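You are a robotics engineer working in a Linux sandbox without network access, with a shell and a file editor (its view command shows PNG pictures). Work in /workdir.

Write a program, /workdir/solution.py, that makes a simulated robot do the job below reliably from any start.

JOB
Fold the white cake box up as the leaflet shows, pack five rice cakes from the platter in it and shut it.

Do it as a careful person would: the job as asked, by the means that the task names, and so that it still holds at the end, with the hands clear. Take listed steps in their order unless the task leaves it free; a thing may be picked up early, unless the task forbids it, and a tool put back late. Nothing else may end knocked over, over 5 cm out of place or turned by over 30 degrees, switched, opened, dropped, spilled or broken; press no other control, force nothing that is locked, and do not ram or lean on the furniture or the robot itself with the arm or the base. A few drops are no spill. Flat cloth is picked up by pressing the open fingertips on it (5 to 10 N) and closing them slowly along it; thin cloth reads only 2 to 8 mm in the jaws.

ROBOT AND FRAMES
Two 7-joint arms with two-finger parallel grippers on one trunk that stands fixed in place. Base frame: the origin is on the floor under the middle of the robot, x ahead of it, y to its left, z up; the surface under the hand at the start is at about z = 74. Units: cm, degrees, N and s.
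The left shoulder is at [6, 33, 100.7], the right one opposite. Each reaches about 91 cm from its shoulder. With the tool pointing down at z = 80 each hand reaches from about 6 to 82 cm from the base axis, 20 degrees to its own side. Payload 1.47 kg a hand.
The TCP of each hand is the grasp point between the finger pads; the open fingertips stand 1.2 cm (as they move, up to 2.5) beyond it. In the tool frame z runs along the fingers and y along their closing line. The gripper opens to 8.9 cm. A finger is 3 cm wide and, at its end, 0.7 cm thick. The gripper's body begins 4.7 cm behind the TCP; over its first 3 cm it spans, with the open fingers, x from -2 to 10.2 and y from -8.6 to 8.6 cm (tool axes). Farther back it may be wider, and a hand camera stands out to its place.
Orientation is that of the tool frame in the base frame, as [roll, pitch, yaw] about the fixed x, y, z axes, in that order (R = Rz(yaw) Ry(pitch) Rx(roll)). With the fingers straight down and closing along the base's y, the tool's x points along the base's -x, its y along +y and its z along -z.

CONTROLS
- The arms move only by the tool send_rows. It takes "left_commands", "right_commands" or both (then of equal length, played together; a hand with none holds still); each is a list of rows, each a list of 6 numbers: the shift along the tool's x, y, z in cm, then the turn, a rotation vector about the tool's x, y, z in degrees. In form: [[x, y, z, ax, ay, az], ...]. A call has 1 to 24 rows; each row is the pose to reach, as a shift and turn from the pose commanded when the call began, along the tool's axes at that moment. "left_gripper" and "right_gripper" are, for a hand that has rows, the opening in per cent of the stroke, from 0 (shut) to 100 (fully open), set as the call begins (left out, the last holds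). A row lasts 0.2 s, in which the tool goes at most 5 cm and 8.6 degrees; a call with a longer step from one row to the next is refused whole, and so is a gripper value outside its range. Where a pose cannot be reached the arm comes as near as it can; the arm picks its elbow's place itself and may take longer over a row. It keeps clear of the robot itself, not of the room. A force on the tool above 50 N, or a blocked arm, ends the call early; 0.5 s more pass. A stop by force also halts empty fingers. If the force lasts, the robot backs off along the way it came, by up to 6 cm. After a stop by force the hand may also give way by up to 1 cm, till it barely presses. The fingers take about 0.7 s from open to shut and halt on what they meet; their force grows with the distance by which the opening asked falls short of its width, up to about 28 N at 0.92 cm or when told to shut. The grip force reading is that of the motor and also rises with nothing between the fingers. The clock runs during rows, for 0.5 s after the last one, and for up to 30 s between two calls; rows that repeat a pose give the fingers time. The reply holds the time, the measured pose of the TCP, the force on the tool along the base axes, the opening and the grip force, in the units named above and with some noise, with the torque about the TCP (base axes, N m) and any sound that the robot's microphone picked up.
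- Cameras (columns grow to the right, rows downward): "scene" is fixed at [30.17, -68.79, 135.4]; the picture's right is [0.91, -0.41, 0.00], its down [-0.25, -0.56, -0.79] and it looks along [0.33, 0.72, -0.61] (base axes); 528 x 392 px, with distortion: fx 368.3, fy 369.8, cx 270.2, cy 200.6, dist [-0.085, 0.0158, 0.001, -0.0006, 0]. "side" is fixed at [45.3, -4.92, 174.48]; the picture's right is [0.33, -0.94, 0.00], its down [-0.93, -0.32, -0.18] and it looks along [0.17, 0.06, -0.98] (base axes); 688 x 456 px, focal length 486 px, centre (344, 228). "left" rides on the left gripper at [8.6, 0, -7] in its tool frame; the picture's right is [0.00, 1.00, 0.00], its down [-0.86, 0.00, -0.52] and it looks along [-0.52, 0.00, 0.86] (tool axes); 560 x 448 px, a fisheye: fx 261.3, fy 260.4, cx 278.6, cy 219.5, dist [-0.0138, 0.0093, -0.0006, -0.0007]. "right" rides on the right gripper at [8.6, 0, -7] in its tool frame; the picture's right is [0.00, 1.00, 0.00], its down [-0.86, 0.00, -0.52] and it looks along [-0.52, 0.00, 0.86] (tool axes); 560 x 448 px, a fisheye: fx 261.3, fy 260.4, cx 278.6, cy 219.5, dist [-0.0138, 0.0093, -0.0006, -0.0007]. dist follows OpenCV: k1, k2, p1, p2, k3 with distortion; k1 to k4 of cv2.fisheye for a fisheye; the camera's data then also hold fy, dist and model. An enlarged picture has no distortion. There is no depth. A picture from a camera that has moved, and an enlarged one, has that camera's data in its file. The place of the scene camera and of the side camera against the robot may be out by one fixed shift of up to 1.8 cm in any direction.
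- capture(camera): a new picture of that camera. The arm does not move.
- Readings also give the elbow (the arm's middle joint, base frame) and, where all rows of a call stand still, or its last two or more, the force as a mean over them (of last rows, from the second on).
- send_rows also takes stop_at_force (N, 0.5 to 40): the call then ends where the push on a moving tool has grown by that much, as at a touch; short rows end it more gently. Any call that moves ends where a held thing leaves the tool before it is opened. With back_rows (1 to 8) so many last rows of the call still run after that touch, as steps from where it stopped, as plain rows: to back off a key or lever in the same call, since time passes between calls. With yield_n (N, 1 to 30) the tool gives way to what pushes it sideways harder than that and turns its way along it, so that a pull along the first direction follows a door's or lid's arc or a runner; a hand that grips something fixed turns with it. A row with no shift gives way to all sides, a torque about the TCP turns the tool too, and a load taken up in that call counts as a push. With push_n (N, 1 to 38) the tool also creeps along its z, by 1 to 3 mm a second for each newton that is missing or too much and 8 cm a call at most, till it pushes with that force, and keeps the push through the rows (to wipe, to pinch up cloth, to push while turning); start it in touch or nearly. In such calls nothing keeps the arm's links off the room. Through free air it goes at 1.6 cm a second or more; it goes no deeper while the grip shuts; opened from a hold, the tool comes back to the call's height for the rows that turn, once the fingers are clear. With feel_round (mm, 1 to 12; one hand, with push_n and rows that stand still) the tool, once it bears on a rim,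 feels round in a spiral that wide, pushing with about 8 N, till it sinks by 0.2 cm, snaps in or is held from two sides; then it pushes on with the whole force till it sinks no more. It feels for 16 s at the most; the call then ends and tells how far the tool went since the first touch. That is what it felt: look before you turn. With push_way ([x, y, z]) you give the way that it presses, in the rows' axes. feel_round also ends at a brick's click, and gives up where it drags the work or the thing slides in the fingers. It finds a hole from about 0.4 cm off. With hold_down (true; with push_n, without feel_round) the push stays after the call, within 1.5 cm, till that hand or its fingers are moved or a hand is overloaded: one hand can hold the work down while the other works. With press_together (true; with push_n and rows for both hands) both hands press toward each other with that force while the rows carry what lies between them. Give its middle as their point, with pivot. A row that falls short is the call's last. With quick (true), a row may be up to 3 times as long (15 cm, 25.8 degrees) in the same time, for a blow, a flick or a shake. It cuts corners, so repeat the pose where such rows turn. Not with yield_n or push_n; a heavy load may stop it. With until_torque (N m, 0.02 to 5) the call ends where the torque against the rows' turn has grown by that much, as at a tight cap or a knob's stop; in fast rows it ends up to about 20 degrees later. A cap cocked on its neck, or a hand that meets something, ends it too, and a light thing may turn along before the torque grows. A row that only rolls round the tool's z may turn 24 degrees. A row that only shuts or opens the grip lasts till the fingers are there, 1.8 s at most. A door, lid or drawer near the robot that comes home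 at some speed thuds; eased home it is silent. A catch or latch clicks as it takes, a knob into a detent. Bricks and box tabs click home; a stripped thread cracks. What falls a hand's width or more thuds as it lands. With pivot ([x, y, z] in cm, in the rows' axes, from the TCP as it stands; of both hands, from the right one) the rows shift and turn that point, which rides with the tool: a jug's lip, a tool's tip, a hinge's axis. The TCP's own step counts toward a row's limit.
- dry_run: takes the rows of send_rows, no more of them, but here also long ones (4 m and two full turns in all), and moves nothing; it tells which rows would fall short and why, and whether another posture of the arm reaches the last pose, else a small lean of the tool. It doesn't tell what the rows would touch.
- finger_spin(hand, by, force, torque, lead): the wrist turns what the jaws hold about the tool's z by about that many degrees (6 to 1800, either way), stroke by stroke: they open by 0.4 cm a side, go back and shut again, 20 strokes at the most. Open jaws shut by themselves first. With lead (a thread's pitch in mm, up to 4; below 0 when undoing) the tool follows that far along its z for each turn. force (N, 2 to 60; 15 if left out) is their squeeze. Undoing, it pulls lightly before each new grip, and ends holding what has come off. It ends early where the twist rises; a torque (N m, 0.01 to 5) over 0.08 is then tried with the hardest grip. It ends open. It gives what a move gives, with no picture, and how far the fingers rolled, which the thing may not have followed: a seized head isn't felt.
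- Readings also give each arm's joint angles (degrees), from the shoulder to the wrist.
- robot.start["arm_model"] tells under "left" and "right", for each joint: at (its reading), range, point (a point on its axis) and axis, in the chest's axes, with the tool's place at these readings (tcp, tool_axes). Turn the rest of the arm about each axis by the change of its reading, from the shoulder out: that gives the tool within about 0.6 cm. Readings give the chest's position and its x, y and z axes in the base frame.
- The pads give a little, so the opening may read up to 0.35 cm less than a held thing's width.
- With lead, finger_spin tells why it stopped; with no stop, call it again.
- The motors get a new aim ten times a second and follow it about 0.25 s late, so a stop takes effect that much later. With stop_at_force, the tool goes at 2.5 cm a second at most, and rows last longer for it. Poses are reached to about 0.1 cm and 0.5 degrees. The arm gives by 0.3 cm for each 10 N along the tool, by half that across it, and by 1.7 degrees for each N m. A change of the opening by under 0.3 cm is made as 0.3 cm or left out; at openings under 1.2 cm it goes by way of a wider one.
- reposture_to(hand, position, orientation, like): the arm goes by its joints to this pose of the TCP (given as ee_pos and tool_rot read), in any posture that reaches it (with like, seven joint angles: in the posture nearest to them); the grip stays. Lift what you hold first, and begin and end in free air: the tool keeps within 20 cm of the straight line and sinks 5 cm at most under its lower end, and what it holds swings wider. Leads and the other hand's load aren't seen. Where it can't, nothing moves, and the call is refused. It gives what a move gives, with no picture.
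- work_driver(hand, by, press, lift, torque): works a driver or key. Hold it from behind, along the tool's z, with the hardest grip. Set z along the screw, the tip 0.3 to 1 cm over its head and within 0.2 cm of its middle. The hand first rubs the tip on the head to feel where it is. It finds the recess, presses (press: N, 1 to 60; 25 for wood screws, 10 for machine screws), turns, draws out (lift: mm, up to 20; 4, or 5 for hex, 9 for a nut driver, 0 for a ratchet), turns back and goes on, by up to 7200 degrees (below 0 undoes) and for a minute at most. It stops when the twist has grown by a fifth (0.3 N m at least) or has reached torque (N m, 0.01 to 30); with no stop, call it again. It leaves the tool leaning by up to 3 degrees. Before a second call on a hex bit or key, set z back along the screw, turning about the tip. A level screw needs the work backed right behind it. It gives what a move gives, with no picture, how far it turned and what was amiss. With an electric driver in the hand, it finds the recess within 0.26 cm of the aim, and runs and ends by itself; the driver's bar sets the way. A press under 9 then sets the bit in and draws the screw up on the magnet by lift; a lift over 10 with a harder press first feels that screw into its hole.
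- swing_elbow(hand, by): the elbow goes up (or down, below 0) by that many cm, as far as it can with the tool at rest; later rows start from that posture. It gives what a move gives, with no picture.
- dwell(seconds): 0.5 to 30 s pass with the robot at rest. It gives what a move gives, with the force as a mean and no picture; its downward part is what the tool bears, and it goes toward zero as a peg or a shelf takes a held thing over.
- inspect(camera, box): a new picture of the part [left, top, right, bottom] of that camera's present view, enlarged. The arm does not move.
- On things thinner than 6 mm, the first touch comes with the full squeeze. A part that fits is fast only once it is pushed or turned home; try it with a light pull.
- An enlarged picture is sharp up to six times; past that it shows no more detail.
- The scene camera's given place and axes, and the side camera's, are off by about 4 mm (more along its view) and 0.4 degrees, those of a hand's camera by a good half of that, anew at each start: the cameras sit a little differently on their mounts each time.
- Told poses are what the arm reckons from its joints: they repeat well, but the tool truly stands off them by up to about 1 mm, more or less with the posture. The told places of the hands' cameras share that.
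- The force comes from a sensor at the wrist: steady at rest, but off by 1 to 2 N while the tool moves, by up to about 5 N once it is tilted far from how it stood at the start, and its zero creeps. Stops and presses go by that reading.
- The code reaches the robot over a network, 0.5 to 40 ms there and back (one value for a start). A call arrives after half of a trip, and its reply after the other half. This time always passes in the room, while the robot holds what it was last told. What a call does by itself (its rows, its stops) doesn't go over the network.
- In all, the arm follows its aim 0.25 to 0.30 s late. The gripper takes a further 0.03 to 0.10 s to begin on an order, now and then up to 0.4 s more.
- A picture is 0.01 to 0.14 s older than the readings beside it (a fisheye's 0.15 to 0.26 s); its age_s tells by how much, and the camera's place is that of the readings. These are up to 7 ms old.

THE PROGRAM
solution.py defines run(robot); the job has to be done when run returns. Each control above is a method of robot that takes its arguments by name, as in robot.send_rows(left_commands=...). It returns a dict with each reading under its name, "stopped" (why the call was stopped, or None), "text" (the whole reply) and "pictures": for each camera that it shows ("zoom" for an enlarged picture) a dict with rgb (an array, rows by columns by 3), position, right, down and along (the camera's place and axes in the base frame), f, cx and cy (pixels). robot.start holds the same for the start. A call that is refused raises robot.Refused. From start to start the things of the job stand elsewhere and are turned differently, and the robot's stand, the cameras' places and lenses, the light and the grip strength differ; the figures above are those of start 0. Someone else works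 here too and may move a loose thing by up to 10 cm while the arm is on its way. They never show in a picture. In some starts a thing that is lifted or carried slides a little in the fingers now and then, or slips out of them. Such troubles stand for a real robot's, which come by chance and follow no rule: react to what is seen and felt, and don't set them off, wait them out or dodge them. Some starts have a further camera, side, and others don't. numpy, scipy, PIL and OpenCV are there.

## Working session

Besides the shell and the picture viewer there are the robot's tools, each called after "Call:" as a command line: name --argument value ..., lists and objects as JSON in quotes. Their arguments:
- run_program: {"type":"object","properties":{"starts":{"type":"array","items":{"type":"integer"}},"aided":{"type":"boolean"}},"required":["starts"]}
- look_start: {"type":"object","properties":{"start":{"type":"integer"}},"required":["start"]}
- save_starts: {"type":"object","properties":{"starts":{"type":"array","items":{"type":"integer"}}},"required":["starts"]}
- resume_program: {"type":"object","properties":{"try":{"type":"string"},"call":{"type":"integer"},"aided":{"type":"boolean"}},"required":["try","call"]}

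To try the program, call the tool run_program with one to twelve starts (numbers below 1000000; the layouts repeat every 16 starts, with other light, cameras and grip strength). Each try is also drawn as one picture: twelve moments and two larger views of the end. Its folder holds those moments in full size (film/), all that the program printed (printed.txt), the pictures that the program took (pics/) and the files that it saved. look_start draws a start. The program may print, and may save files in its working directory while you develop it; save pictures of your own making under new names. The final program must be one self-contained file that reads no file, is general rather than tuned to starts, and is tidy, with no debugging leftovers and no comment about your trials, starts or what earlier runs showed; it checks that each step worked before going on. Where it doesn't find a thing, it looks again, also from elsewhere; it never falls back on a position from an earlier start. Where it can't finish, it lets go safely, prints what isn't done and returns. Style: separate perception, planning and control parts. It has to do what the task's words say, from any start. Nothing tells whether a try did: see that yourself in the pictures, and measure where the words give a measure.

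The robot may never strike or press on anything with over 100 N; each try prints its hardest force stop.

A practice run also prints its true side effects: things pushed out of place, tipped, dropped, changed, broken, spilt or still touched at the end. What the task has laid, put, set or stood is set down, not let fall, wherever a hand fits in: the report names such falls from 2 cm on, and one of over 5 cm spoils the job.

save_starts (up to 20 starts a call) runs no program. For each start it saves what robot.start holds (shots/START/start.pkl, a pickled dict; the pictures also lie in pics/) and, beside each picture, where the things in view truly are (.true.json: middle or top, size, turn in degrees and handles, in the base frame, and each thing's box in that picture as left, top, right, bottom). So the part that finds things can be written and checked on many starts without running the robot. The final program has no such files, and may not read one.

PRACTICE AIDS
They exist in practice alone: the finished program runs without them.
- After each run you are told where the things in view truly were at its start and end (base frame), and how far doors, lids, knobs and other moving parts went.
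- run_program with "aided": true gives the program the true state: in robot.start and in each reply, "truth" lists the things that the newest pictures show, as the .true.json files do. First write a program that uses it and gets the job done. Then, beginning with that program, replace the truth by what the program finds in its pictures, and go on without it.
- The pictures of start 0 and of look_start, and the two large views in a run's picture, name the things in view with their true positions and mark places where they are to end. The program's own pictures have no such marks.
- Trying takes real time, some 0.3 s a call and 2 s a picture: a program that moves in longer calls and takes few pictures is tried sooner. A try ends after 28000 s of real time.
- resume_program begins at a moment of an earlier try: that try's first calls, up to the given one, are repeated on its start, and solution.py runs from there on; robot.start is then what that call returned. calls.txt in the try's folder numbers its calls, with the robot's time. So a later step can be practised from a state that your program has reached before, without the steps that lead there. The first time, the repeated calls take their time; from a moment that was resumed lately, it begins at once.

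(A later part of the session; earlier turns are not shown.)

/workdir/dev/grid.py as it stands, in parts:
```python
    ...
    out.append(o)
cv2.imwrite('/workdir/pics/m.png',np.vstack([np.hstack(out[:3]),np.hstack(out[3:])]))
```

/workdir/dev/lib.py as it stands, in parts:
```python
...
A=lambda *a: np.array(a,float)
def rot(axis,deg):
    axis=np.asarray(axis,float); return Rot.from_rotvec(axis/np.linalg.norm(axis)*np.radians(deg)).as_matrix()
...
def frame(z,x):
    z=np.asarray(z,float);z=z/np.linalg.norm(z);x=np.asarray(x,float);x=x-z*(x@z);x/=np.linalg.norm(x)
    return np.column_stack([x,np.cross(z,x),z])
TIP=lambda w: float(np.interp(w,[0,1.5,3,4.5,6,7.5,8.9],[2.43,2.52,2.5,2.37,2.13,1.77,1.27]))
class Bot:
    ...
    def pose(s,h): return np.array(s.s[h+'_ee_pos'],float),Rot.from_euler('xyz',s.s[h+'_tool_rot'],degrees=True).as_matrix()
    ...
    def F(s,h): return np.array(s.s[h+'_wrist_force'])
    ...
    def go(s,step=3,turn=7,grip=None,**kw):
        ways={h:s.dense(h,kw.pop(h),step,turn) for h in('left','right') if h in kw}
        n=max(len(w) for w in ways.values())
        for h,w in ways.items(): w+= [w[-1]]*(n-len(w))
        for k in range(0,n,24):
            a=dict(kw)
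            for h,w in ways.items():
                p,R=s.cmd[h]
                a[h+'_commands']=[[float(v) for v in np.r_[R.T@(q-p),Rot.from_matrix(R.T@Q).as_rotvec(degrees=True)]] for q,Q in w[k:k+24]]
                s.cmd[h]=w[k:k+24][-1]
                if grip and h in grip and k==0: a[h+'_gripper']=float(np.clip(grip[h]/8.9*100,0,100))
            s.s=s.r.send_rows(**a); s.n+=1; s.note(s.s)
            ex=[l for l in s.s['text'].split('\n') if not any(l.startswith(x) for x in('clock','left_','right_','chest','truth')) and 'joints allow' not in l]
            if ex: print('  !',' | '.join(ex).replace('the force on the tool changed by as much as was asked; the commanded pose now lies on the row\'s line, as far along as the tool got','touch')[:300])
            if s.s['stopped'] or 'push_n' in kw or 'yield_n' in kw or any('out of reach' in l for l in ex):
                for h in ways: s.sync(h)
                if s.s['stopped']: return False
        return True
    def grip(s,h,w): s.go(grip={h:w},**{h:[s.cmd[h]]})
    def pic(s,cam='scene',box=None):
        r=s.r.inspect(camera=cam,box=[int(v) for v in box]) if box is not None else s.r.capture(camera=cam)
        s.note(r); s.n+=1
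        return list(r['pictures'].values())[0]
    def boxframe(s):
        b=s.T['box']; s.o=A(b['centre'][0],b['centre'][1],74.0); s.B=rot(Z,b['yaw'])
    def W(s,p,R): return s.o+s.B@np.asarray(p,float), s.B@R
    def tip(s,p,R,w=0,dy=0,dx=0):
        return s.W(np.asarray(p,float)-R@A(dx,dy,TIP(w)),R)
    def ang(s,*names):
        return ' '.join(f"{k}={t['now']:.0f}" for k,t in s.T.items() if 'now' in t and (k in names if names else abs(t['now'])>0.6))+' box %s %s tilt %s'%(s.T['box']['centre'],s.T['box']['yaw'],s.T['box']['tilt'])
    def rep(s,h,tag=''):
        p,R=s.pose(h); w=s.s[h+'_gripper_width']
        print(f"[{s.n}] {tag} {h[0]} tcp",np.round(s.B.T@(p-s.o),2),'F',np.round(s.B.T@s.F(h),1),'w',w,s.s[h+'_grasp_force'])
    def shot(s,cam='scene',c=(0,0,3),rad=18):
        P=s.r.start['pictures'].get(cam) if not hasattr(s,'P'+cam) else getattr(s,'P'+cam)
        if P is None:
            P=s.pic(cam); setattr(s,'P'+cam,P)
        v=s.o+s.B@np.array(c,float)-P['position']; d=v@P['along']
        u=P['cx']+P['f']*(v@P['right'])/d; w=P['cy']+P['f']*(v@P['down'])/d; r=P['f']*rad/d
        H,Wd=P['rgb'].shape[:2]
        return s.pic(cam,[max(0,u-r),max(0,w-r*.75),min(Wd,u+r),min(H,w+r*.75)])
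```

```bash
cd /workdir && cat > dev/e1.py <<'E'
def run(robot):
    b=Bot(robot); b.boxframe()
    D=frame(-Z,-Y)   # camera toward front; tool y = -box x
    Rr=rot(Y,4.5)@D; w=6; x=12.3
    sg=np.sign(Rr[0,1])
    P=lambda x,z,R=Rr:b.tip(A(x,0,z),R,w=w,dy=sg*w/2)
    DL=rot(Y,-25)@D
    b.go(left=[b.tip(A(-6,0,12),DL)],right=[P(15,10)],grip={'left':0,'right':w})
    b.go(left=[b.tip(A(-6,0,.7),DL)],right=[P(15,1)])
    b.go(left=[b.cmd['left']]*6,push_n=30,hold_down=True,push_way=list(DL.T@-Z)); b.rep('left','hold')
    z=-.1
    b.go(right=[P(15,2),P(14.2,z)],step=.5); b.rep('right')
    def st(x,z,tag=''):
        b.go(right=[P(x,z)]*2,step=.3); p,R=b.pose('right'); ww=b.s['right_gripper_width']
        print(tag,round(x,1),z,np.round(b.B.T@(p+R@A(0,sg*ww/2,TIP(w))-b.o),2),np.round(b.B.T@b.F('right'),1),b.T['right side']['now'])
    for z in (-.1,.3,.6,.9,1.2,1.5,2): st(x-4.8+np.sqrt(4.8**2-z*z),z)
    if b.T['right side']['now']<5: return
    st(11.5,2.5);st(11,3);st(11,2.5);st(13.5,2.5,'rel');st(11,2.5);st(10,3);st(9,3.5);st(13.5,3,'rel');st(8,3.6);st(7,3.4);st(13,3.5,'rel');robot.dwell(seconds=20);st(13,3.5,'rel');st(6,2.8);st(5.5,2.2);st(12,3.5,'rel')
    b.pic('right');print(b.ang())
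E
dev/mk dev/e1.py
```

```text
(no output)
```

Call:
run_program --starts '[2]' --aided true

```text
start 2: the program ran to its end; ended at 81 s after 29 calls; force stops 0; side effects: cake box is still touched; picture: runs/015_start2/film.png
truly, at the start (base frame, cm): white cake box middle [42.6, 0.2, 74.1], turned -85.0 degrees; rice cake middle [50.0, 35.7, 76.1], turned 47.0 degrees; white cake box inside top [42.7, 0.2, 74.3], turned -85.0 degrees; rice cake middle [42.2, 33.6, 76.1], turned 114.0 degrees; rice cake middle [54.5, 29.0, 76.1], turned -20.0 degrees; rice cake middle [41.8, 25.5, 76.1], turned -179.0 degrees; rice cake middle [49.4, 22.6, 76.1], turned -112.0 degrees; white cake box back wall middle [53.1, 1.1, 74.1], turned to 0.0 degrees (shut 90.0, open 0.0); white cake box right side middle [43.5, -10.9, 74.1], turned to -0.0 degrees (shut 90.0, open 0.0); white cake box right back ear middle [54.0, -9.9, 74.1], turned to 0.0 degrees (shut 90.0, open 0.0); white cake box left side middle [41.6, 11.2, 74.1], turned to -0.0 degrees (shut 90.0, open 0.0); white cake box front wall middle [32.0, -0.8, 74.1], turned to -0.0 degrees (shut 90.0, open 0.0); white cake box left back ear middle [52.1, 12.1, 74.1], turned to 0.0 degrees (shut 90.0, open 0.0); white cake box wall top middle [29.3, -1.0, 74.1], turned to -0.0 degrees (shut 90.0, open 0.0); white cake box right front ear middle [32.8, -11.8, 74.1], turned to -0.0 degrees (shut 90.0, open 0.0); white cake box lid middle [63.1, 2.0, 74.1], turned to 0.0 degrees (shut 90.0, open 0.0)
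truly, at the end (base frame, cm): white cake box middle [42.9, 0.1, 74.1], turned -85.0 degrees; rice cake middle [50.0, 35.7, 76.1], turned 47.0 degrees; white cake box inside top [43.0, 0.2, 74.3], turned -85.0 degrees; rice cake middle [42.2, 33.6, 76.1], turned 114.0 degrees; rice cake middle [54.5, 29.0, 76.1], turned -20.0 degrees; rice cake middle [41.8, 25.5, 76.1], turned -179.0 degrees; rice cake middle [49.4, 22.6, 76.1], turned -112.0 degrees; white cake box left side middle [42.0, 11.2, 74.2], turned to 0.2 degrees (shut 90.0, open 0.0); white cake box right side middle [43.8, -10.8, 74.9], turned to 17.0 degrees (shut 90.0, open 0.0); white cake box left back ear middle [52.4, 12.0, 74.2], turned to 0.1 degrees (shut 90.0, open 0.0); white cake box left front ear middle [31.3, 10.3, 74.2], turned to 0.0 degrees (shut 90.0, open 0.0); white cake box right front ear middle [33.1, -11.6, 74.9], turned to -0.0 degrees (shut 90.0, open 0.0); white cake box right back ear middle [54.2, -9.9, 74.9], turned to 0.0 degrees (shut 90.0, open 0.0); white cake box back wall middle [53.4, 1.0, 74.2], turned to 0.1 degrees (shut 90.0, open 0.0); white cake box front wall middle [32.3, -0.7, 74.2], turned to 0.0 degrees (shut 90.0, open 0.0); white cake box wall top middle [29.6, -0.9, 74.2], turned to -0.0 degrees (shut 90.0, open 0.0)
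truly, parts that move: white cake box back wall turns from 90 (shut) to 0 (open) degrees: 0 at the start, 0 to 0.1 on the way, 0.1 at the end; white cake box right side turns from 90 (shut) to 0 (open) degrees: -0 at the start, -0 to 41.6 on the way, 17 at the end; white cake box right back ear turns from 90 (shut) to 0 (open) degrees: 0 at the start, 0 to 0.1 on the way, 0 at the end; white cake box left side turns from 90 (shut) to 0 (open) degrees: -0 at the start, -0 to 0.2 on the way, 0.2 at the end; white cake box front wall turns from 90 (shut) to 0 (open) degrees: -0 at the start, -0 to -0 on the way, 0 at the end; white cake box left back ear turns from 90 (shut) to 0 (open) degrees: 0 at the start, 0 to 0.1 on the way, 0.1 at the end; white cake box wall top turns from 90 (shut) to 0 (open) degrees: -0 at the start, -0 to -0 on the way, -0 at the end; white cake box right front ear turns from 90 (shut) to 0 (open) degrees: -0 at the start, -0 to -0 on the way, -0 at the end
[3] hold l tcp [-7.03  0.05  2.51] F [ -5.2 -11.1  30.1] w 0.0 22.9
[4]  r tcp [11.4  -0.09  2.34] F [ 0.  -1.8  4.3] w 6.03 0.2
 12.3 -0.1 [13.43  0.03 -0.06] [14.6 -0.7  6.1] -0.0
 12.3 0.3 [13.39  0.01  0.04] [13.7  1.   0. ] 1.3
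 12.3 0.6 [13.34  0.02  0.34] [13.5  1.4 -0.4] 4.7
 12.2 0.9 [13.3  -0.01  0.66] [13.2  1.8 -0.4] 8.7
 12.1 1.2 [13.23  0.01  0.95] [13.3  1.9 -0.9] 12.0
 12.1 1.5 [13.16 -0.01  1.25] [13.   1.6 -1. ] 15.8
 11.9 2 [12.94 -0.01  1.79] [12.9  1.5  0.6] 22.8
 11.5 2.5 [12.6  -0.03  2.42] [13.6 -0.3  3.2] 31.2
 11 3 [12.1 -0.   3.1] [14.2 -1.9  6.8] 41.6
 11 2.5 [12.36 -0.    2.71] [18.  -3.3 10.2] 36.1
rel 13.5 2.5 [13.59 -0.    2.42] [-0.2 -0.2  0.2] 17.1
 11 2.5 [11.08 -0.02  2.41] [-0.  -0.2  0.1] 17.1
 10 3 [10.05 -0.02  2.99] [-0.  -0.3  0. ] 17.1
 9 3.5 [ 9.07 -0.05  3.41] [-0.  -0.1  0. ] 17.1
rel 13.5 3 [13.62 -0.04  2.94] [-0.2 -0.1  0.2] 17.1
 8 3.6 [ 8.09 -0.02  3.52] [-0.2 -0.2  0.3] 17.1
 7 3.4 [ 7.09 -0.03  3.32] [-0.2  0.   0.1] 17.1
rel 13 3.5 [13.06  0.01  3.47] [ 0.1 -0.2  0.2] 17.1
rel 13 3.5 [13.04 -0.01  3.46] [ 0.2 -0.2  0.2] 17.0
 6 2.8 [ 6.09 -0.02  2.67] [ 0.3 -0.   0.3] 17.0
 5.5 2.2 [ 5.62 -0.04  2.18] [ 0.4 -0.1  0.1] 17.0
rel 12 3.5 [11.97  0.02  3.5 ] [ 0.1 -0.  -0.1] 17.0
right side=17 box [42.9, 0.1, 74.1] -85.0 tilt 0
```

```bash
cd /workdir && cat > dev/e2.py <<'E'
import pickle
def run(robot):
    b=Bot(robot); b.boxframe()
    out=[]
    for c in ((0,-11),(0,4),(0,22)):
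        R=rot(X,-20)@frame(-Z,-Y)
        along=R@A(-.52,0,.856)
        cam=A(c[0],c[1],0)-along*30
        b.go(right=[b.W(cam-R@A(8.6,0,-7),R)],grip={'right':8.9})
        for bx in ([130,90,290,218],[270,90,430,218],[130,190,290,318],[270,190,430,318]):
            out.append(b.pic('right',bx))
    pickle.dump((out,b.o,b.B,b.T),open('views.pkl','wb'))
E
dev/mk dev/e2.py
```

```text
(no output)
```

Call:
run_program --starts '[2]' --aided true

```text
start 2: the program ran to its end; ended at 5 s after 15 calls; force stops 0; side effects: none; picture: runs/016_start2/film.png
truly, at the start (base frame, cm): white cake box middle [42.6, 0.2, 74.1], turned -85.0 degrees; rice cake middle [50.0, 35.7, 76.1], turned 47.0 degrees; white cake box inside top [42.7, 0.2, 74.3], turned -85.0 degrees; rice cake middle [42.2, 33.6, 76.1], turned 114.0 degrees; rice cake middle [54.5, 29.0, 76.1], turned -20.0 degrees; rice cake middle [41.8, 25.5, 76.1], turned -179.0 degrees; rice cake middle [49.4, 22.6, 76.1], turned -112.0 degrees; white cake box back wall middle [53.1, 1.1, 74.1], turned to 0.0 degrees (shut 90.0, open 0.0); white cake box right side middle [43.5, -10.9, 74.1], turned to -0.0 degrees (shut 90.0, open 0.0); white cake box right back ear middle [54.0, -9.9, 74.1], turned to 0.0 degrees (shut 90.0, open 0.0); white cake box left side middle [41.6, 11.2, 74.1], turned to -0.0 degrees (shut 90.0, open 0.0); white cake box front wall middle [32.0, -0.8, 74.1], turned to -0.0 degrees (shut 90.0, open 0.0); white cake box left back ear middle [52.1, 12.1, 74.1], turned to 0.0 degrees (shut 90.0, open 0.0); white cake box wall top middle [29.3, -1.0, 74.1], turned to -0.0 degrees (shut 90.0, open 0.0); white cake box right front ear middle [32.8, -11.8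, 74.1], turned to -0.0 degrees (shut 90.0, open 0.0); white cake box lid middle [63.1, 2.0, 74.1], turned to 0.0 degrees (shut 90.0, open 0.0)
truly, at the end (base frame, cm): white cake box middle [42.6, 0.2, 74.1], turned -85.0 degrees; rice cake middle [50.0, 35.7, 76.1], turned 47.0 degrees; white cake box inside top [42.7, 0.2, 74.3], turned -85.0 degrees; rice cake middle [42.2, 33.6, 76.1], turned 114.0 degrees; rice cake middle [54.5, 29.0, 76.1], turned -20.0 degrees; rice cake middle [41.8, 25.5, 76.1], turned -179.0 degrees; rice cake middle [49.4, 22.6, 76.1], turned -112.0 degrees; white cake box back wall middle [53.1, 1.1, 74.1], turned to 0.0 degrees (shut 90.0, open 0.0); white cake box lid middle [63.1, 2.0, 74.1], turned to 0.0 degrees (shut 90.0, open 0.0); white cake box right lid wing middle [64.3, -8.0, 74.1], turned to 0.0 degrees (shut 90.0, open 0.0); white cake box right back ear middle [54.0, -9.9, 74.1], turned to 0.0 degrees (shut 90.0, open 0.0); white cake box left lid wing middle [62.5, 12.0, 74.1], turned to 0.0 degrees (shut 90.0, open 0.0); white cake box left back ear middle [52.1, 12.1, 74.1], turned to 0.0 degrees (shut 90.0, open 0.0); white cake box lid flap middle [72.7, 2.8, 74.1], turned to 0.0 degrees (shut 90.0, open 0.0); white cake box right side middle [43.5, -10.9, 74.1], turned to -0.0 degrees (shut 90.0, open 0.0); white cake box left side middle [41.6, 11.2, 74.1], turned to -0.0 degrees (shut 90.0, open 0.0)
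truly, parts that move: white cake box back wall turns from 90 (shut) to 0 (open) degrees: 0 at the start, 0 to 0 on the way, 0 at the end; white cake box right side turns from 90 (shut) to 0 (open) degrees: -0 at the start, -0 to -0 on the way, -0 at the end; white cake box right back ear turns from 90 (shut) to 0 (open) degrees: 0 at the start, 0 to 0 on the way, 0 at the end; white cake box left side turns from 90 (shut) to 0 (open) degrees: -0 at the start, -0 to -0 on the way, -0 at the end; white cake box front wall turns from 90 (shut) to 0 (open) degrees: -0 at the start, -0 to -0 on the way, -0 at the end; white cake box left back ear turns from 90 (shut) to 0 (open) degrees: 0 at the start, 0 to 0 on the way, 0 at the end; white cake box wall top turns from 90 (shut) to 0 (open) degrees: -0 at the start, -0 to -0 on the way, -0 at the end; white cake box right front ear turns from 90 (shut) to 0 (open) degrees: -0 at the start, -0 to -0 on the way, -0 at the end
  ! right hand out of reach, approached as far as the arm can: row 4 (row 4: the arm is stretched; short by 1.0 cm and 0.0 degrees)
```

```bash
cd /workdir && cat > dev/rect.py <<'E'
import pickle,glob,numpy as np,cv2
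out,o,B,T=pickle.load(open(sorted(glob.glob('/workdir/runs/*/views.pkl'))[-1],'rb'))
S=36
y,x=np.meshgrid(np.arange(54*S)/S-20,np.arange(30*S)/S-15)
P=o+x[...,None]*B[:,0]+y[...,None]*B[:,1]+np.array([0,0,.3])
best=np.full(x.shape,-1e9);img=np.zeros(x.shape+(3,),'u1')
for c in out:
    V=P-c['position'];d=V@c['along']
    u=c['cx']+c['f']*(V@c['right'])/d;v=c['cy']+c['f']*(V@c['down'])/d
    H,W=c['rgb'].shape[:2]
    im=cv2.remap(c['rgb'][...,::-1].copy(),u.astype('f4'),v.astype('f4'),cv2.INTER_CUBIC)
    sc=np.where((u>0)&(v>0)&(u<W-1)&(v<H-1)&(d>0),-np.abs(y-((c['position']-o)@B)[1]-3),-1e9)
    m=sc>best;img[m]=im[m];best[m]=sc[m]
for g in range(-20,35):
    X=(g+20)*S
    if X<img.shape[1]: img[::6,X]=(0,0,255);cv2.putText(img,str(g),(X,12),0,.4,(255,0,0))
for g in range(-15,15):
    Y=(g+15)*S;img[Y,::6]=(0,0,255);cv2.putText(img,str(g),(0,Y),0,.4,(255,0,0))
cv2.imwrite('/workdir/pics/m.png',img)
E
python3 dev/rect.py
```

```text
(no output)
```

View /workdir/pics/m.png

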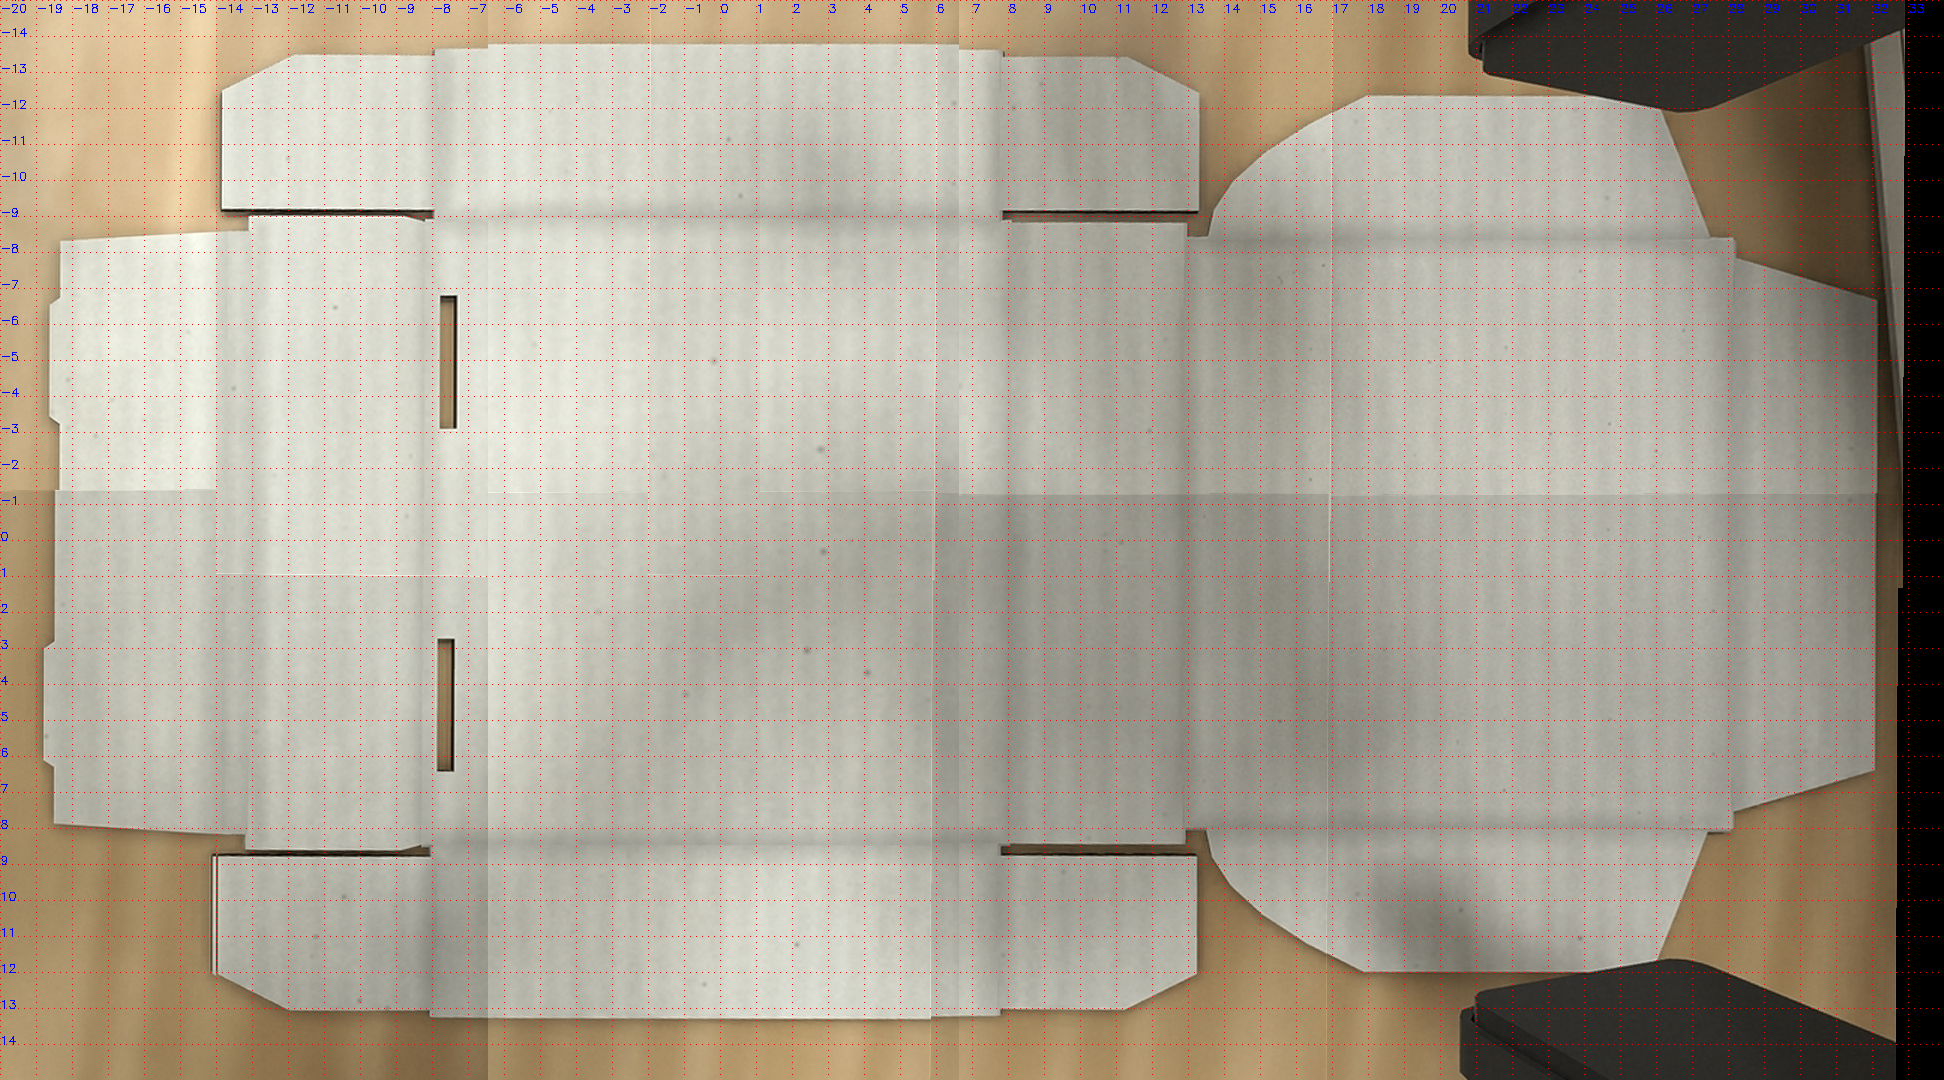

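```bash
cd /workdir && cat > dev/cam.py <<'E'
import numpy as np, cv2
def project(c,P):
    V=np.asarray(P,float)-np.asarray(c['position'])
    x,y,d=V@np.asarray(c['right']),V@np.asarray(c['down']),V@np.asarray(c['along'])
    k=c.get('dist')
    if c.get('model')=='fisheye':
        r=np.hypot(x,y)+1e-9; t=np.arctan2(r,d); s=t*(1+k[0]*t**2+k[1]*t**4+k[2]*t**6+k[3]*t**8)/r
        x,y=x*s,y*s; ok=t<1.15
    else:
        ok=d>1; d=np.maximum(d,1); x,y=x/d,y/d
        if k is not None and len(k):
            r=x*x+y*y; ok&=r<1.3; s=1+k[0]*r+k[1]*r*r+k[4]*r**3
            x,y=x*s+2*k[2]*x*y+k[3]*(r+2*x*x),y*s+k[2]*(r+2*y*y)+2*k[3]*x*y
    u,v=c['cx']+c['f']*x,c['cy']+c.get('fy',c['f'])*y
    H,W=c['rgb'].shape[:2]
    return u,v,ok&(u>=0)&(v>=0)&(u<=W-1)&(v<=H-1)
E
cat > dev/top.py <<'E'
import pickle,sys,numpy as np,cv2
sys.path.insert(0,'/workdir/dev')
from cam import project
S=2.9
ims=[]
for i in range(16):
    s=pickle.load(open(f'/workdir/shots/{i}/start.pkl','rb'))
    y,x=np.meshgrid(80-np.arange(int(160*S))/S,110-np.arange(int(110*S))/S)
    P=np.dstack([x,y,x*0+74])
    img=np.zeros(x.shape+(3,),'u1')
    for cam in('side','scene'):
        c=s['pictures'][cam];u,v,ok=project(c,P)
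        im=cv2.remap(c['rgb'][...,::-1].copy(),u.astype('f4'),v.astype('f4'),cv2.INTER_LINEAR); img[ok]=im[ok]
    for cam in('left','right'):
        c=s['pictures'][cam];u,v,ok=project(c,P); ok&=(v<250)|((v<370)&(abs(u-280)<90)); 
        ok&=(y>c['position'][1]-20) if cam=='left' else (y<c['position'][1]+20)
        im=cv2.remap(c['rgb'][...,::-1].copy(),u.astype('f4'),v.astype('f4'),cv2.INTER_LINEAR); img[ok]=im[ok]
    for g in range(-60,80,20):
        img[::4,int((80-g)*S)]=(0,0,255);cv2.putText(img,str(g),(int((80-g)*S),315),0,.35,(0,255,255))
    for g in range(20,110,20):
        img[int((110-g)*S),::4]=(0,0,255);cv2.putText(img,str(g),(0,int((110-g)*S)),0,.35,(0,255,255))
    cv2.putText(img,str(i),(20,20),0,.7,(255,0,0),2)
    ims.append(img)
cv2.imwrite('/workdir/pics/m.png',np.vstack([np.hstack(ims[k*4:k*4+4]) for k in range(4)]))
E
python3 dev/top.py
```

```text
(no output)
```

View /workdir/pics/m.png

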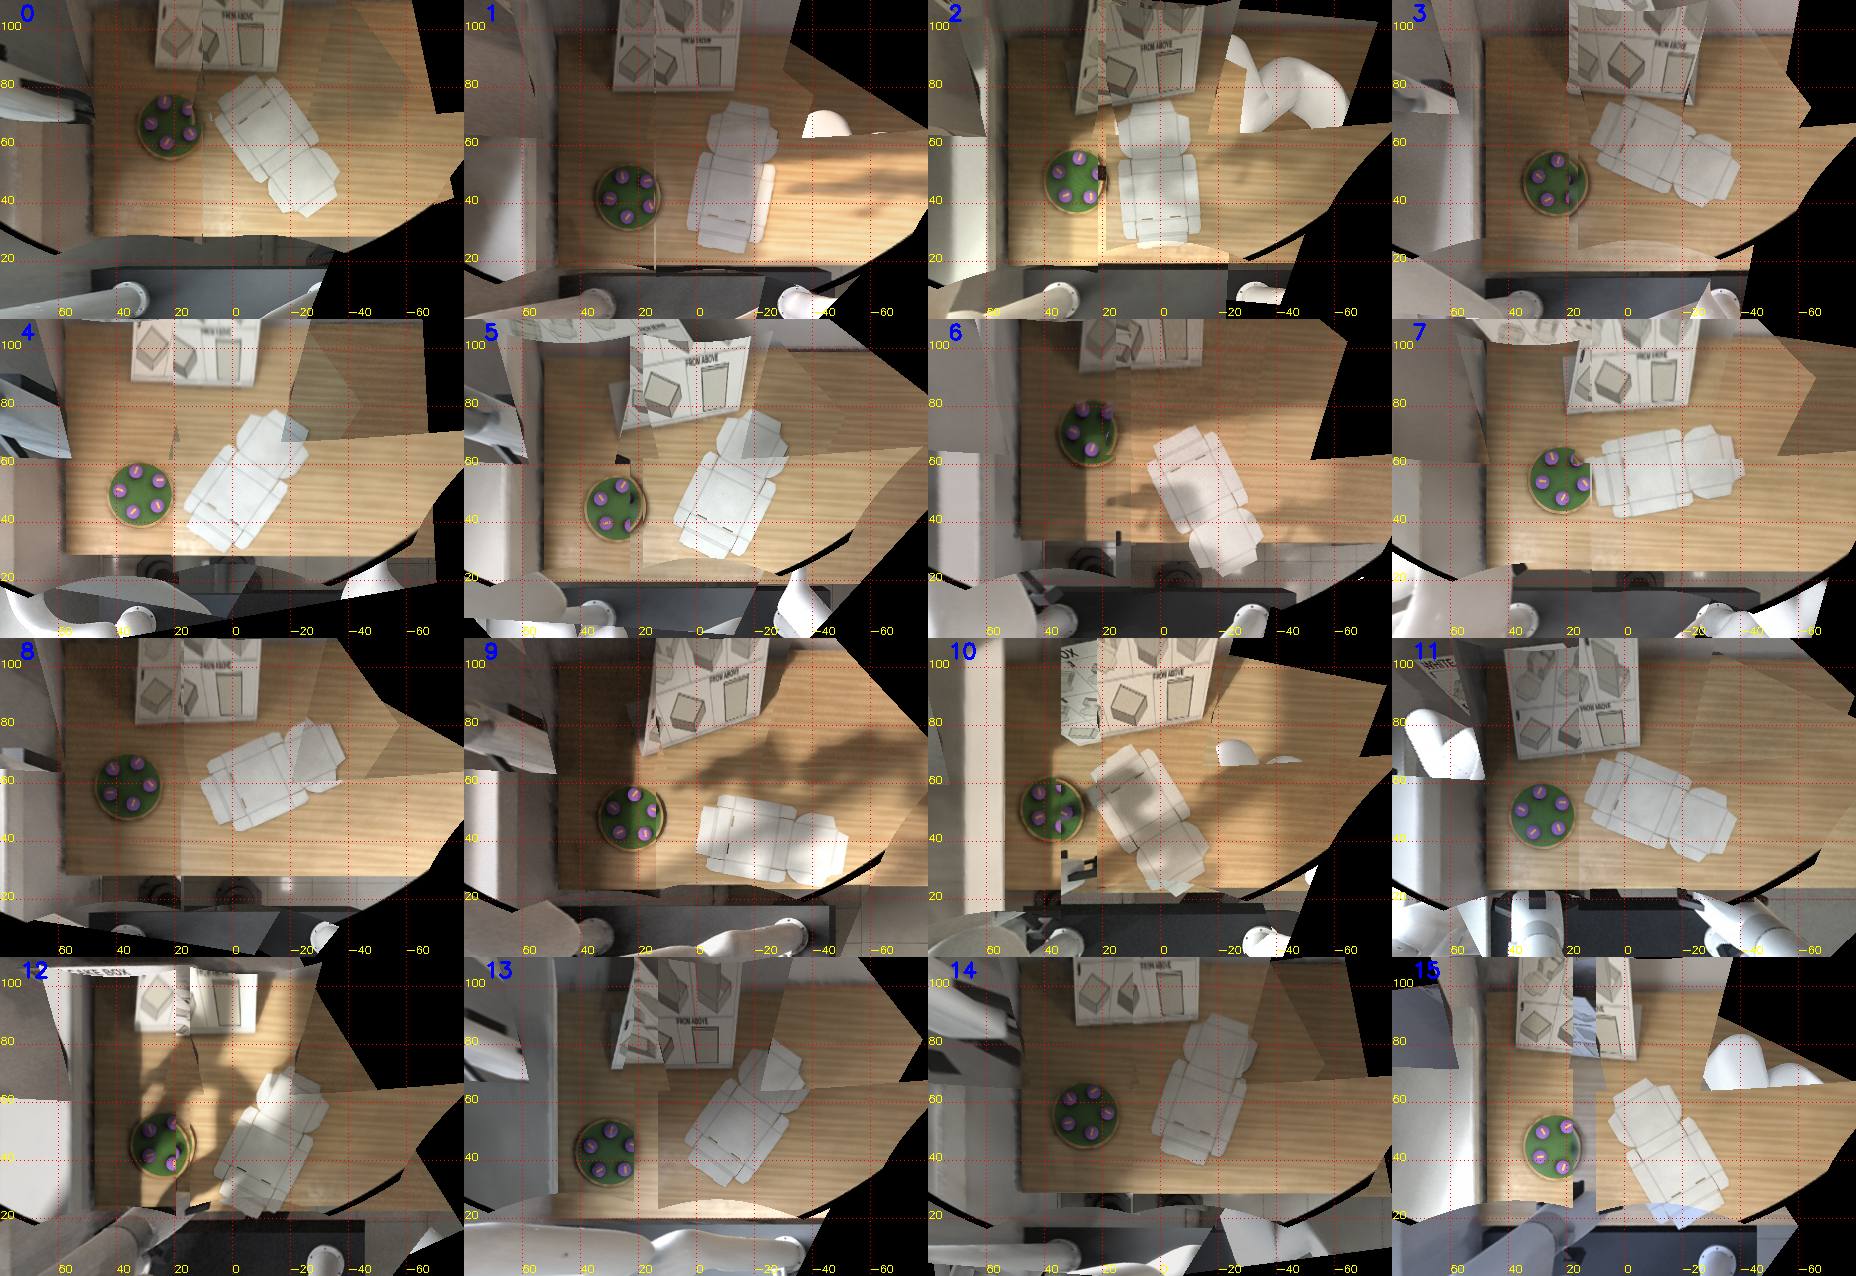

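```bash
cd /workdir && cat >> dev/lib.py <<'E'
def down(yaw):
    "tool straight down, camera toward base azimuth yaw"
    return frame(-Z,rot(Z,yaw)@X)
def yaw_of(R,h):
    a=np.degrees(np.arctan2(R[1,0],R[0,0]))
    lo=-215 if h=='left' else -150
    return (a-lo)%360+lo
def turnway(b,h,p,yaw,n=None):
    p0,R0=b.cmd[h]; y0=yaw_of(R0,h); n=max(1,int(abs(yaw-y0)/40)+1)
    return [(p0+(p-p0)*(i+1)/n,down(y0+(yaw-y0)*(i+1)/n)) for i in range(n)]
E
cat > dev/e3.py <<'E'
def run(robot):
    b=Bot(robot); b.boxframe(); b.pic('right')
    c=b.o+b.B@A(0,4,0)
    b.go(right=turnway(b,'right',c+A(0,0,8),90),turn=8)
    R=b.cmd['right'][1]
    b.go(right=[(c+A(0,0,1.8),R)])
    b.go(right=[b.cmd['right']]*4,push_n=10,hold_down=True); b.rep('right')
    p,R=b.cmd['right']
    b.go(right=[(p+A(5,3,0),R)],push_n=10,hold_down=True,step=1); b.rep('right'); print(b.ang())
    p,R=b.cmd['right']
    b.go(right=[(p,rot(Z,30)@R)],push_n=10,hold_down=True,turn=4); b.rep('right'); print(b.ang(), yaw_of(b.cmd['right'][1],'right'))
    p,R=b.cmd['right']
    b.go(right=[(p+A(0,0,5),R)]); b.rep('right'); print(b.ang())
E
dev/mk dev/e3.py
```

```text
(no output)
```

Call:
run_program --starts '[9]' --aided true

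```text
start 9: the program ran to its end; ended at 10 s after 7 calls; force stops 0; side effects: none; picture: runs/017_start9/film.png
truly, at the start (base frame, cm): white cake box middle [40.9, -18.9, 74.1], turned 170.0 degrees; rice cake middle [55.0, 22.1, 76.1], turned -40.0 degrees; white cake box inside top [40.9, -19.1, 74.3], turned 170.0 degrees; rice cake middle [50.6, 28.9, 76.1], turned 52.0 degrees; rice cake middle [49.9, 15.8, 76.1], turned -107.0 degrees; rice cake middle [42.3, 18.7, 76.1], turned -174.0 degrees; rice cake middle [42.8, 26.8, 76.1], turned 119.0 degrees; white cake box wall top middle [43.2, -5.8, 74.1], turned to -0.0 degrees (shut 90.0, open 0.0); white cake box inner wall middle [43.7, -3.2, 74.1], turned to -0.0 degrees (shut 90.0, open 0.0); white cake box front wall middle [42.7, -8.5, 74.1], turned to -0.0 degrees (shut 90.0, open 0.0); white cake box left front ear middle [53.6, -10.3, 74.1], turned to -0.0 degrees (shut 90.0, open 0.0); platter middle [48.1, 22.5, 74.5], turned -128.0 degrees; white cake box right front ear middle [31.9, -6.4, 74.1], turned to -0.0 degrees (shut 90.0, open 0.0); white cake box left side middle [51.8, -20.8, 74.1], turned to -0.0 degrees (shut 90.0, open 0.0); white cake box right side middle [30.0, -17.0, 74.1], turned to -0.0 degrees (shut 90.0, open 0.0); white cake box back wall middle [39.1, -29.3, 74.1], turned to -0.0 degrees (shut 90.0, open 0.0)
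truly, at the end (base frame, cm): white cake box middle [44.1, -16.9, 74.1], turned 169.0 degrees; rice cake middle [55.0, 22.1, 76.1], turned -40.0 degrees; white cake box inside top [44.0, -17.1, 74.3], turned 169.0 degrees; rice cake middle [50.6, 28.9, 76.1], turned 52.0 degrees; rice cake middle [49.9, 15.8, 76.1], turned -107.0 degrees; rice cake middle [42.3, 18.7, 76.1], turned -174.0 degrees; rice cake middle [42.8, 26.8, 76.1], turned 119.0 degrees; white cake box back wall middle [42.1, -27.3, 74.1], turned to 0.0 degrees (shut 90.0, open 0.0); white cake box left side middle [54.9, -18.9, 74.2], turned to 0.2 degrees (shut 90.0, open 0.0); white cake box left back ear middle [53.0, -29.3, 74.2], turned to 0.2 degrees (shut 90.0, open 0.0); white cake box right side middle [33.2, -14.8, 74.2], turned to 0.1 degrees (shut 90.0, open 0.0); white cake box front wall middle [46.0, -6.5, 74.2], turned to 0.3 degrees (shut 90.0, open 0.0); white cake box right back ear middle [31.3, -25.2, 74.2], turned to 0.1 degrees (shut 90.0, open 0.0); white cake box wall top middle [46.5, -3.8, 74.2], turned to -0.0 degrees (shut 90.0, open 0.0); white cake box left front ear middle [56.9, -8.4, 74.2], turned to -0.0 degrees (shut 90.0, open 0.0); white cake box lid middle [40.3, -37.2, 74.1], turned to -0.0 degrees (shut 90.0, open 0.0)
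truly, parts that move: white cake box wall top turns from 90 (shut) to 0 (open) degrees: -0 at the start, -0 to -0 on the way, -0 at the end; white cake box inner wall turns from 90 (shut) to 0 (open) degrees: -0 at the start, -0 to -0 on the way, -0 at the end; white cake box front wall turns from 90 (shut) to 0 (open) degrees: -0 at the start, -0 to 0.3 on the way, 0.3 at the end; white cake box left front ear turns from 90 (shut) to 0 (open) degrees: -0 at the start, -0 to -0 on the way, -0 at the end; white cake box right front ear turns from 90 (shut) to 0 (open) degrees: -0 at the start, -0 to -0 on the way, -0 at the end; white cake box left side turns from 90 (shut) to 0 (open) degrees: -0 at the start, -0 to 0.2 on the way, 0.2 at the end; white cake box right side turns from 90 (shut) to 0 (open) degrees: -0 at the start, -0 to 0.1 on the way, 0.1 at the end; white cake box back wall turns from 90 (shut) to 0 (open) degrees: -0 at the start, -0 to -0 on the way, 0 at the end
[4]  r tcp [-0.07  3.98  1.49] F [1.3 0.6 9.4] w 8.92 0.4
[5]  r tcp [-4.38  0.21  1.45] F [2.3 3.5 9.2] w 8.96 1.3
 box [44.1, -16.8, 74.1] 169.0 tilt 0
[6]  r tcp [-4.71  0.04  1.36] F [-0.8 -0.1  7.7] w 9.08 3.6
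 box [44.1, -16.9, 74.1] 169.0 tilt 0 119.5
  ! stopped in row 2 (right hand): the held thing left the tool; the commanded pose is now the measured one
[7]  r tcp [-4.38  0.24  5.88] F [-0.2  0.2 -0.1] w 8.88 0.1
 box [44.1, -16.9, 74.1] 169.0 tilt 0
```

```bash
cd /workdir && python3 - <<'E'
s=open('dev/lib.py').read()
s=s.replace("""                if s.s['stopped']: return False
""","""                if s.s['stopped'] and 'left the tool' in s.s['stopped']:
                    return s.go(step=step,turn=turn,**{h:[w[-1]] for h,w in ways.items()},**kw)
                if s.s['stopped']: return False
""")
open('dev/lib.py','w').write(s)
E
cat > dev/ops.py <<'E'
OTHER={'left':'right','right':'left'}
cs=lambda a:(np.cos(np.radians(a)),np.sin(np.radians(a)))
def lean(R,toward,deg):
    "tilt so that the top of the tool leans toward a box direction"
    return rot(np.cross(Z,toward),deg)@R if deg else R
def cam(d): return frame(-Z,d)
def travel(b,z=14,grip=None,**targets):
    "up, turn by the free way, over"
    ups={h:[(A(*b.cmd[h][0][:2],max(b.cmd[h][0][2],74+z)),b.cmd[h][1])] for h in targets}
    if any(ups[h][0][0][2]-b.cmd[h][0][2]>.3 for h in ups): b.go(**ups)
    ways={}
    for h,(p,R) in targets.items():
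        p0,R0=b.cmd[h]; p1=A(p[0],p[1],max(p[2],74+z))
        def split(R):
            T=Rot.align_vectors([R[:,2]],[-Z])[0]; return T.as_rotvec(),yaw_of(T.as_matrix().T@R,h)
        (t0,y0),(t1,y1)=split(R0),split(R)
        n=int(max(abs(y1-y0)/7,np.linalg.norm(p1-p0)/3.5,np.degrees(np.linalg.norm(t1-t0))/4))+1
        ways[h]=[(p0+(p1-p0)*f,Rot.from_rotvec(t0+(t1-t0)*f).as_matrix()@down(y0+(y1-y0)*f)) for f in np.arange(1,n+1)/n]+[(p,R)]
    b.go(step=4,turn=8.4,grip=grip,**ways)
def holdpose(b,xy,camdir,toward=None,deg=0,z=.7):
    R=lean(cam(camdir),toward,deg)
    low=max((R@A(sx*1.5,sy*.62,0))[2] for sx in(-1,1) for sy in(-1,1))
    return b.tip(A(xy[0],xy[1],z+low),R)
def press(b,h,n=30):
    R=b.cmd[h][1]
    b.go(push_n=n,hold_down=True,push_way=list(R.T@-Z),**{h:[b.cmd[h]]*5})
def padpose(b,out,camdir,w,tilt):
    R=lean(cam(camdir),out,tilt); sg=np.sign(R[:,1]@out)
    return lambda p:b.tip(p,R,w=w,dy=sg*w/2)
def show(b,h,tag,*names):
    print(f'[{b.n}]',tag,np.round(b.B.T@b.F(h),1),b.ang(*names))
def lift_edge(b,h,P,hinge,out,r,push=1.15,top=45):
    Q=lambda d,z:P(hinge+out*d+Z*z)
    b.go(step=.5,**{h:[Q(r+.7,-.08)]})
    way=[Q(r+.2,-.1),Q(r-push,-.1),Q(r-push,-.1)]
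    for a in range(3,top+1,3):
        c,s=cs(a); way.append(Q((r-push)*c+push*(c-np.cos(np.radians(max(0,a-15))))*-1*0,(r-push*min(1,max(0,a-15)/a))*s))
    b.go(step=.3,**{h:way})
def side(b,s,h,hc,wc,yh=0,yw=0,top=118):
    nm=('right' if s>0 else 'left')+' side'; o=OTHER[h]; out=X*s; hinge=A(s*8.65,yw,0)
    P=padpose(b,out,wc,6,4.5)
    travel(b,grip={h:6,o:0},**{h:P(hinge+out*5.8+Z*1),o:holdpose(b,(-s*5,yh),hc,-out,12)})
    press(b,o)
    lift_edge(b,h,P,hinge,out,4.8); b.pic(h); show(b,h,'lifted',nm)
    Q=lambda d,z:P(hinge+out*d+Z*z)
    b.go(step=.7,**{h:[Q(5.4,2.4),Q(5.4,.5)]}); show(b,h,'rest',nm)
    b.go(step=.5,**{h:[Q(4.8*cs(a)[0]+.1,4.8*cs(a)[1]-1.3) for a in range(24,91,6)]}); show(b,h,'90',nm)
    P=padpose(b,out,wc,3,4.5)
    b.go(step=.4,grip={h:3},**{h:[Q(.1,3.5)]+[Q(3.4*cs(a)[0]+.15*cs(a)[1],.15+3.4*cs(a)[1]) for a in np.linspace(95,top,5)]}); show(b,h,'over',nm)
    b.go(step=.7,**{h:[Q(1,3.5)]}); show(b,h,'rest',nm)
def ear(b,s,e,h,wc,top=108):
    nm=('right' if s>0 else 'left')+(' back' if e>0 else ' front')+' ear'
    R=cam(wc); hinge=A(s*8.65,e*7.85,1.6)
    def Q(a,gap=0):
        c,n=cs(a); d=A(-s*n,e*c,0); m=A(s*c,e*n,0); t=R.T@m
        sup=max(abs(t[0])*1.55+abs(t[1])*.62,abs(t[0])*.8+abs(t[1])*1.32)
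        return b.tip(hinge+d*3.9+m*(.15+sup+gap),R)
    travel(b,z=10,grip={h:0},**{h:Q(0,1)})
    b.go(step=.6,**{h:[Q(a) for a in np.linspace(0,top,13)]}); b.pic(h); show(b,h,'over',nm,nm.split()[0]+' side')
    b.go(step=1,**{h:[Q(top-15),Q(top-35)]}); show(b,h,'rest',nm,nm.split()[0]+' side')
E
cat > dev/e4.py <<'E'
def run(robot):
    b=Bot(robot); b.boxframe()
    side(b,1,'right',-Y,Y,yh=-1.5,yw=1)
    b.boxframe()
    side(b,-1,'left',Y,-Y,yh=1.5,yw=-1)
    b.boxframe()
    travel(b,left=b.tip(A(0,-13,9),cam(-Y)),right=holdpose(b,(0,5),Y,Y,12),grip={'left':0}); press(b,'right',15)
    for s in (1,-1): ear(b,s,-1,'left',-Y)
    travel(b,right=b.tip(A(0,13,9),cam(Y)),left=holdpose(b,(0,-4),-Y,-Y,12)); press(b,'left',15)
    for s in (1,-1): ear(b,s,1,'right',Y)
    travel(b,z=20,right=b.tip(A(0,25,20),cam(Y)),left=b.tip(A(0,-20,20),cam(-Y)))
    b.shot(); print(b.ang())
E
dev/mk dev/ops.py dev/e4.py
```

```text
(no output)
```

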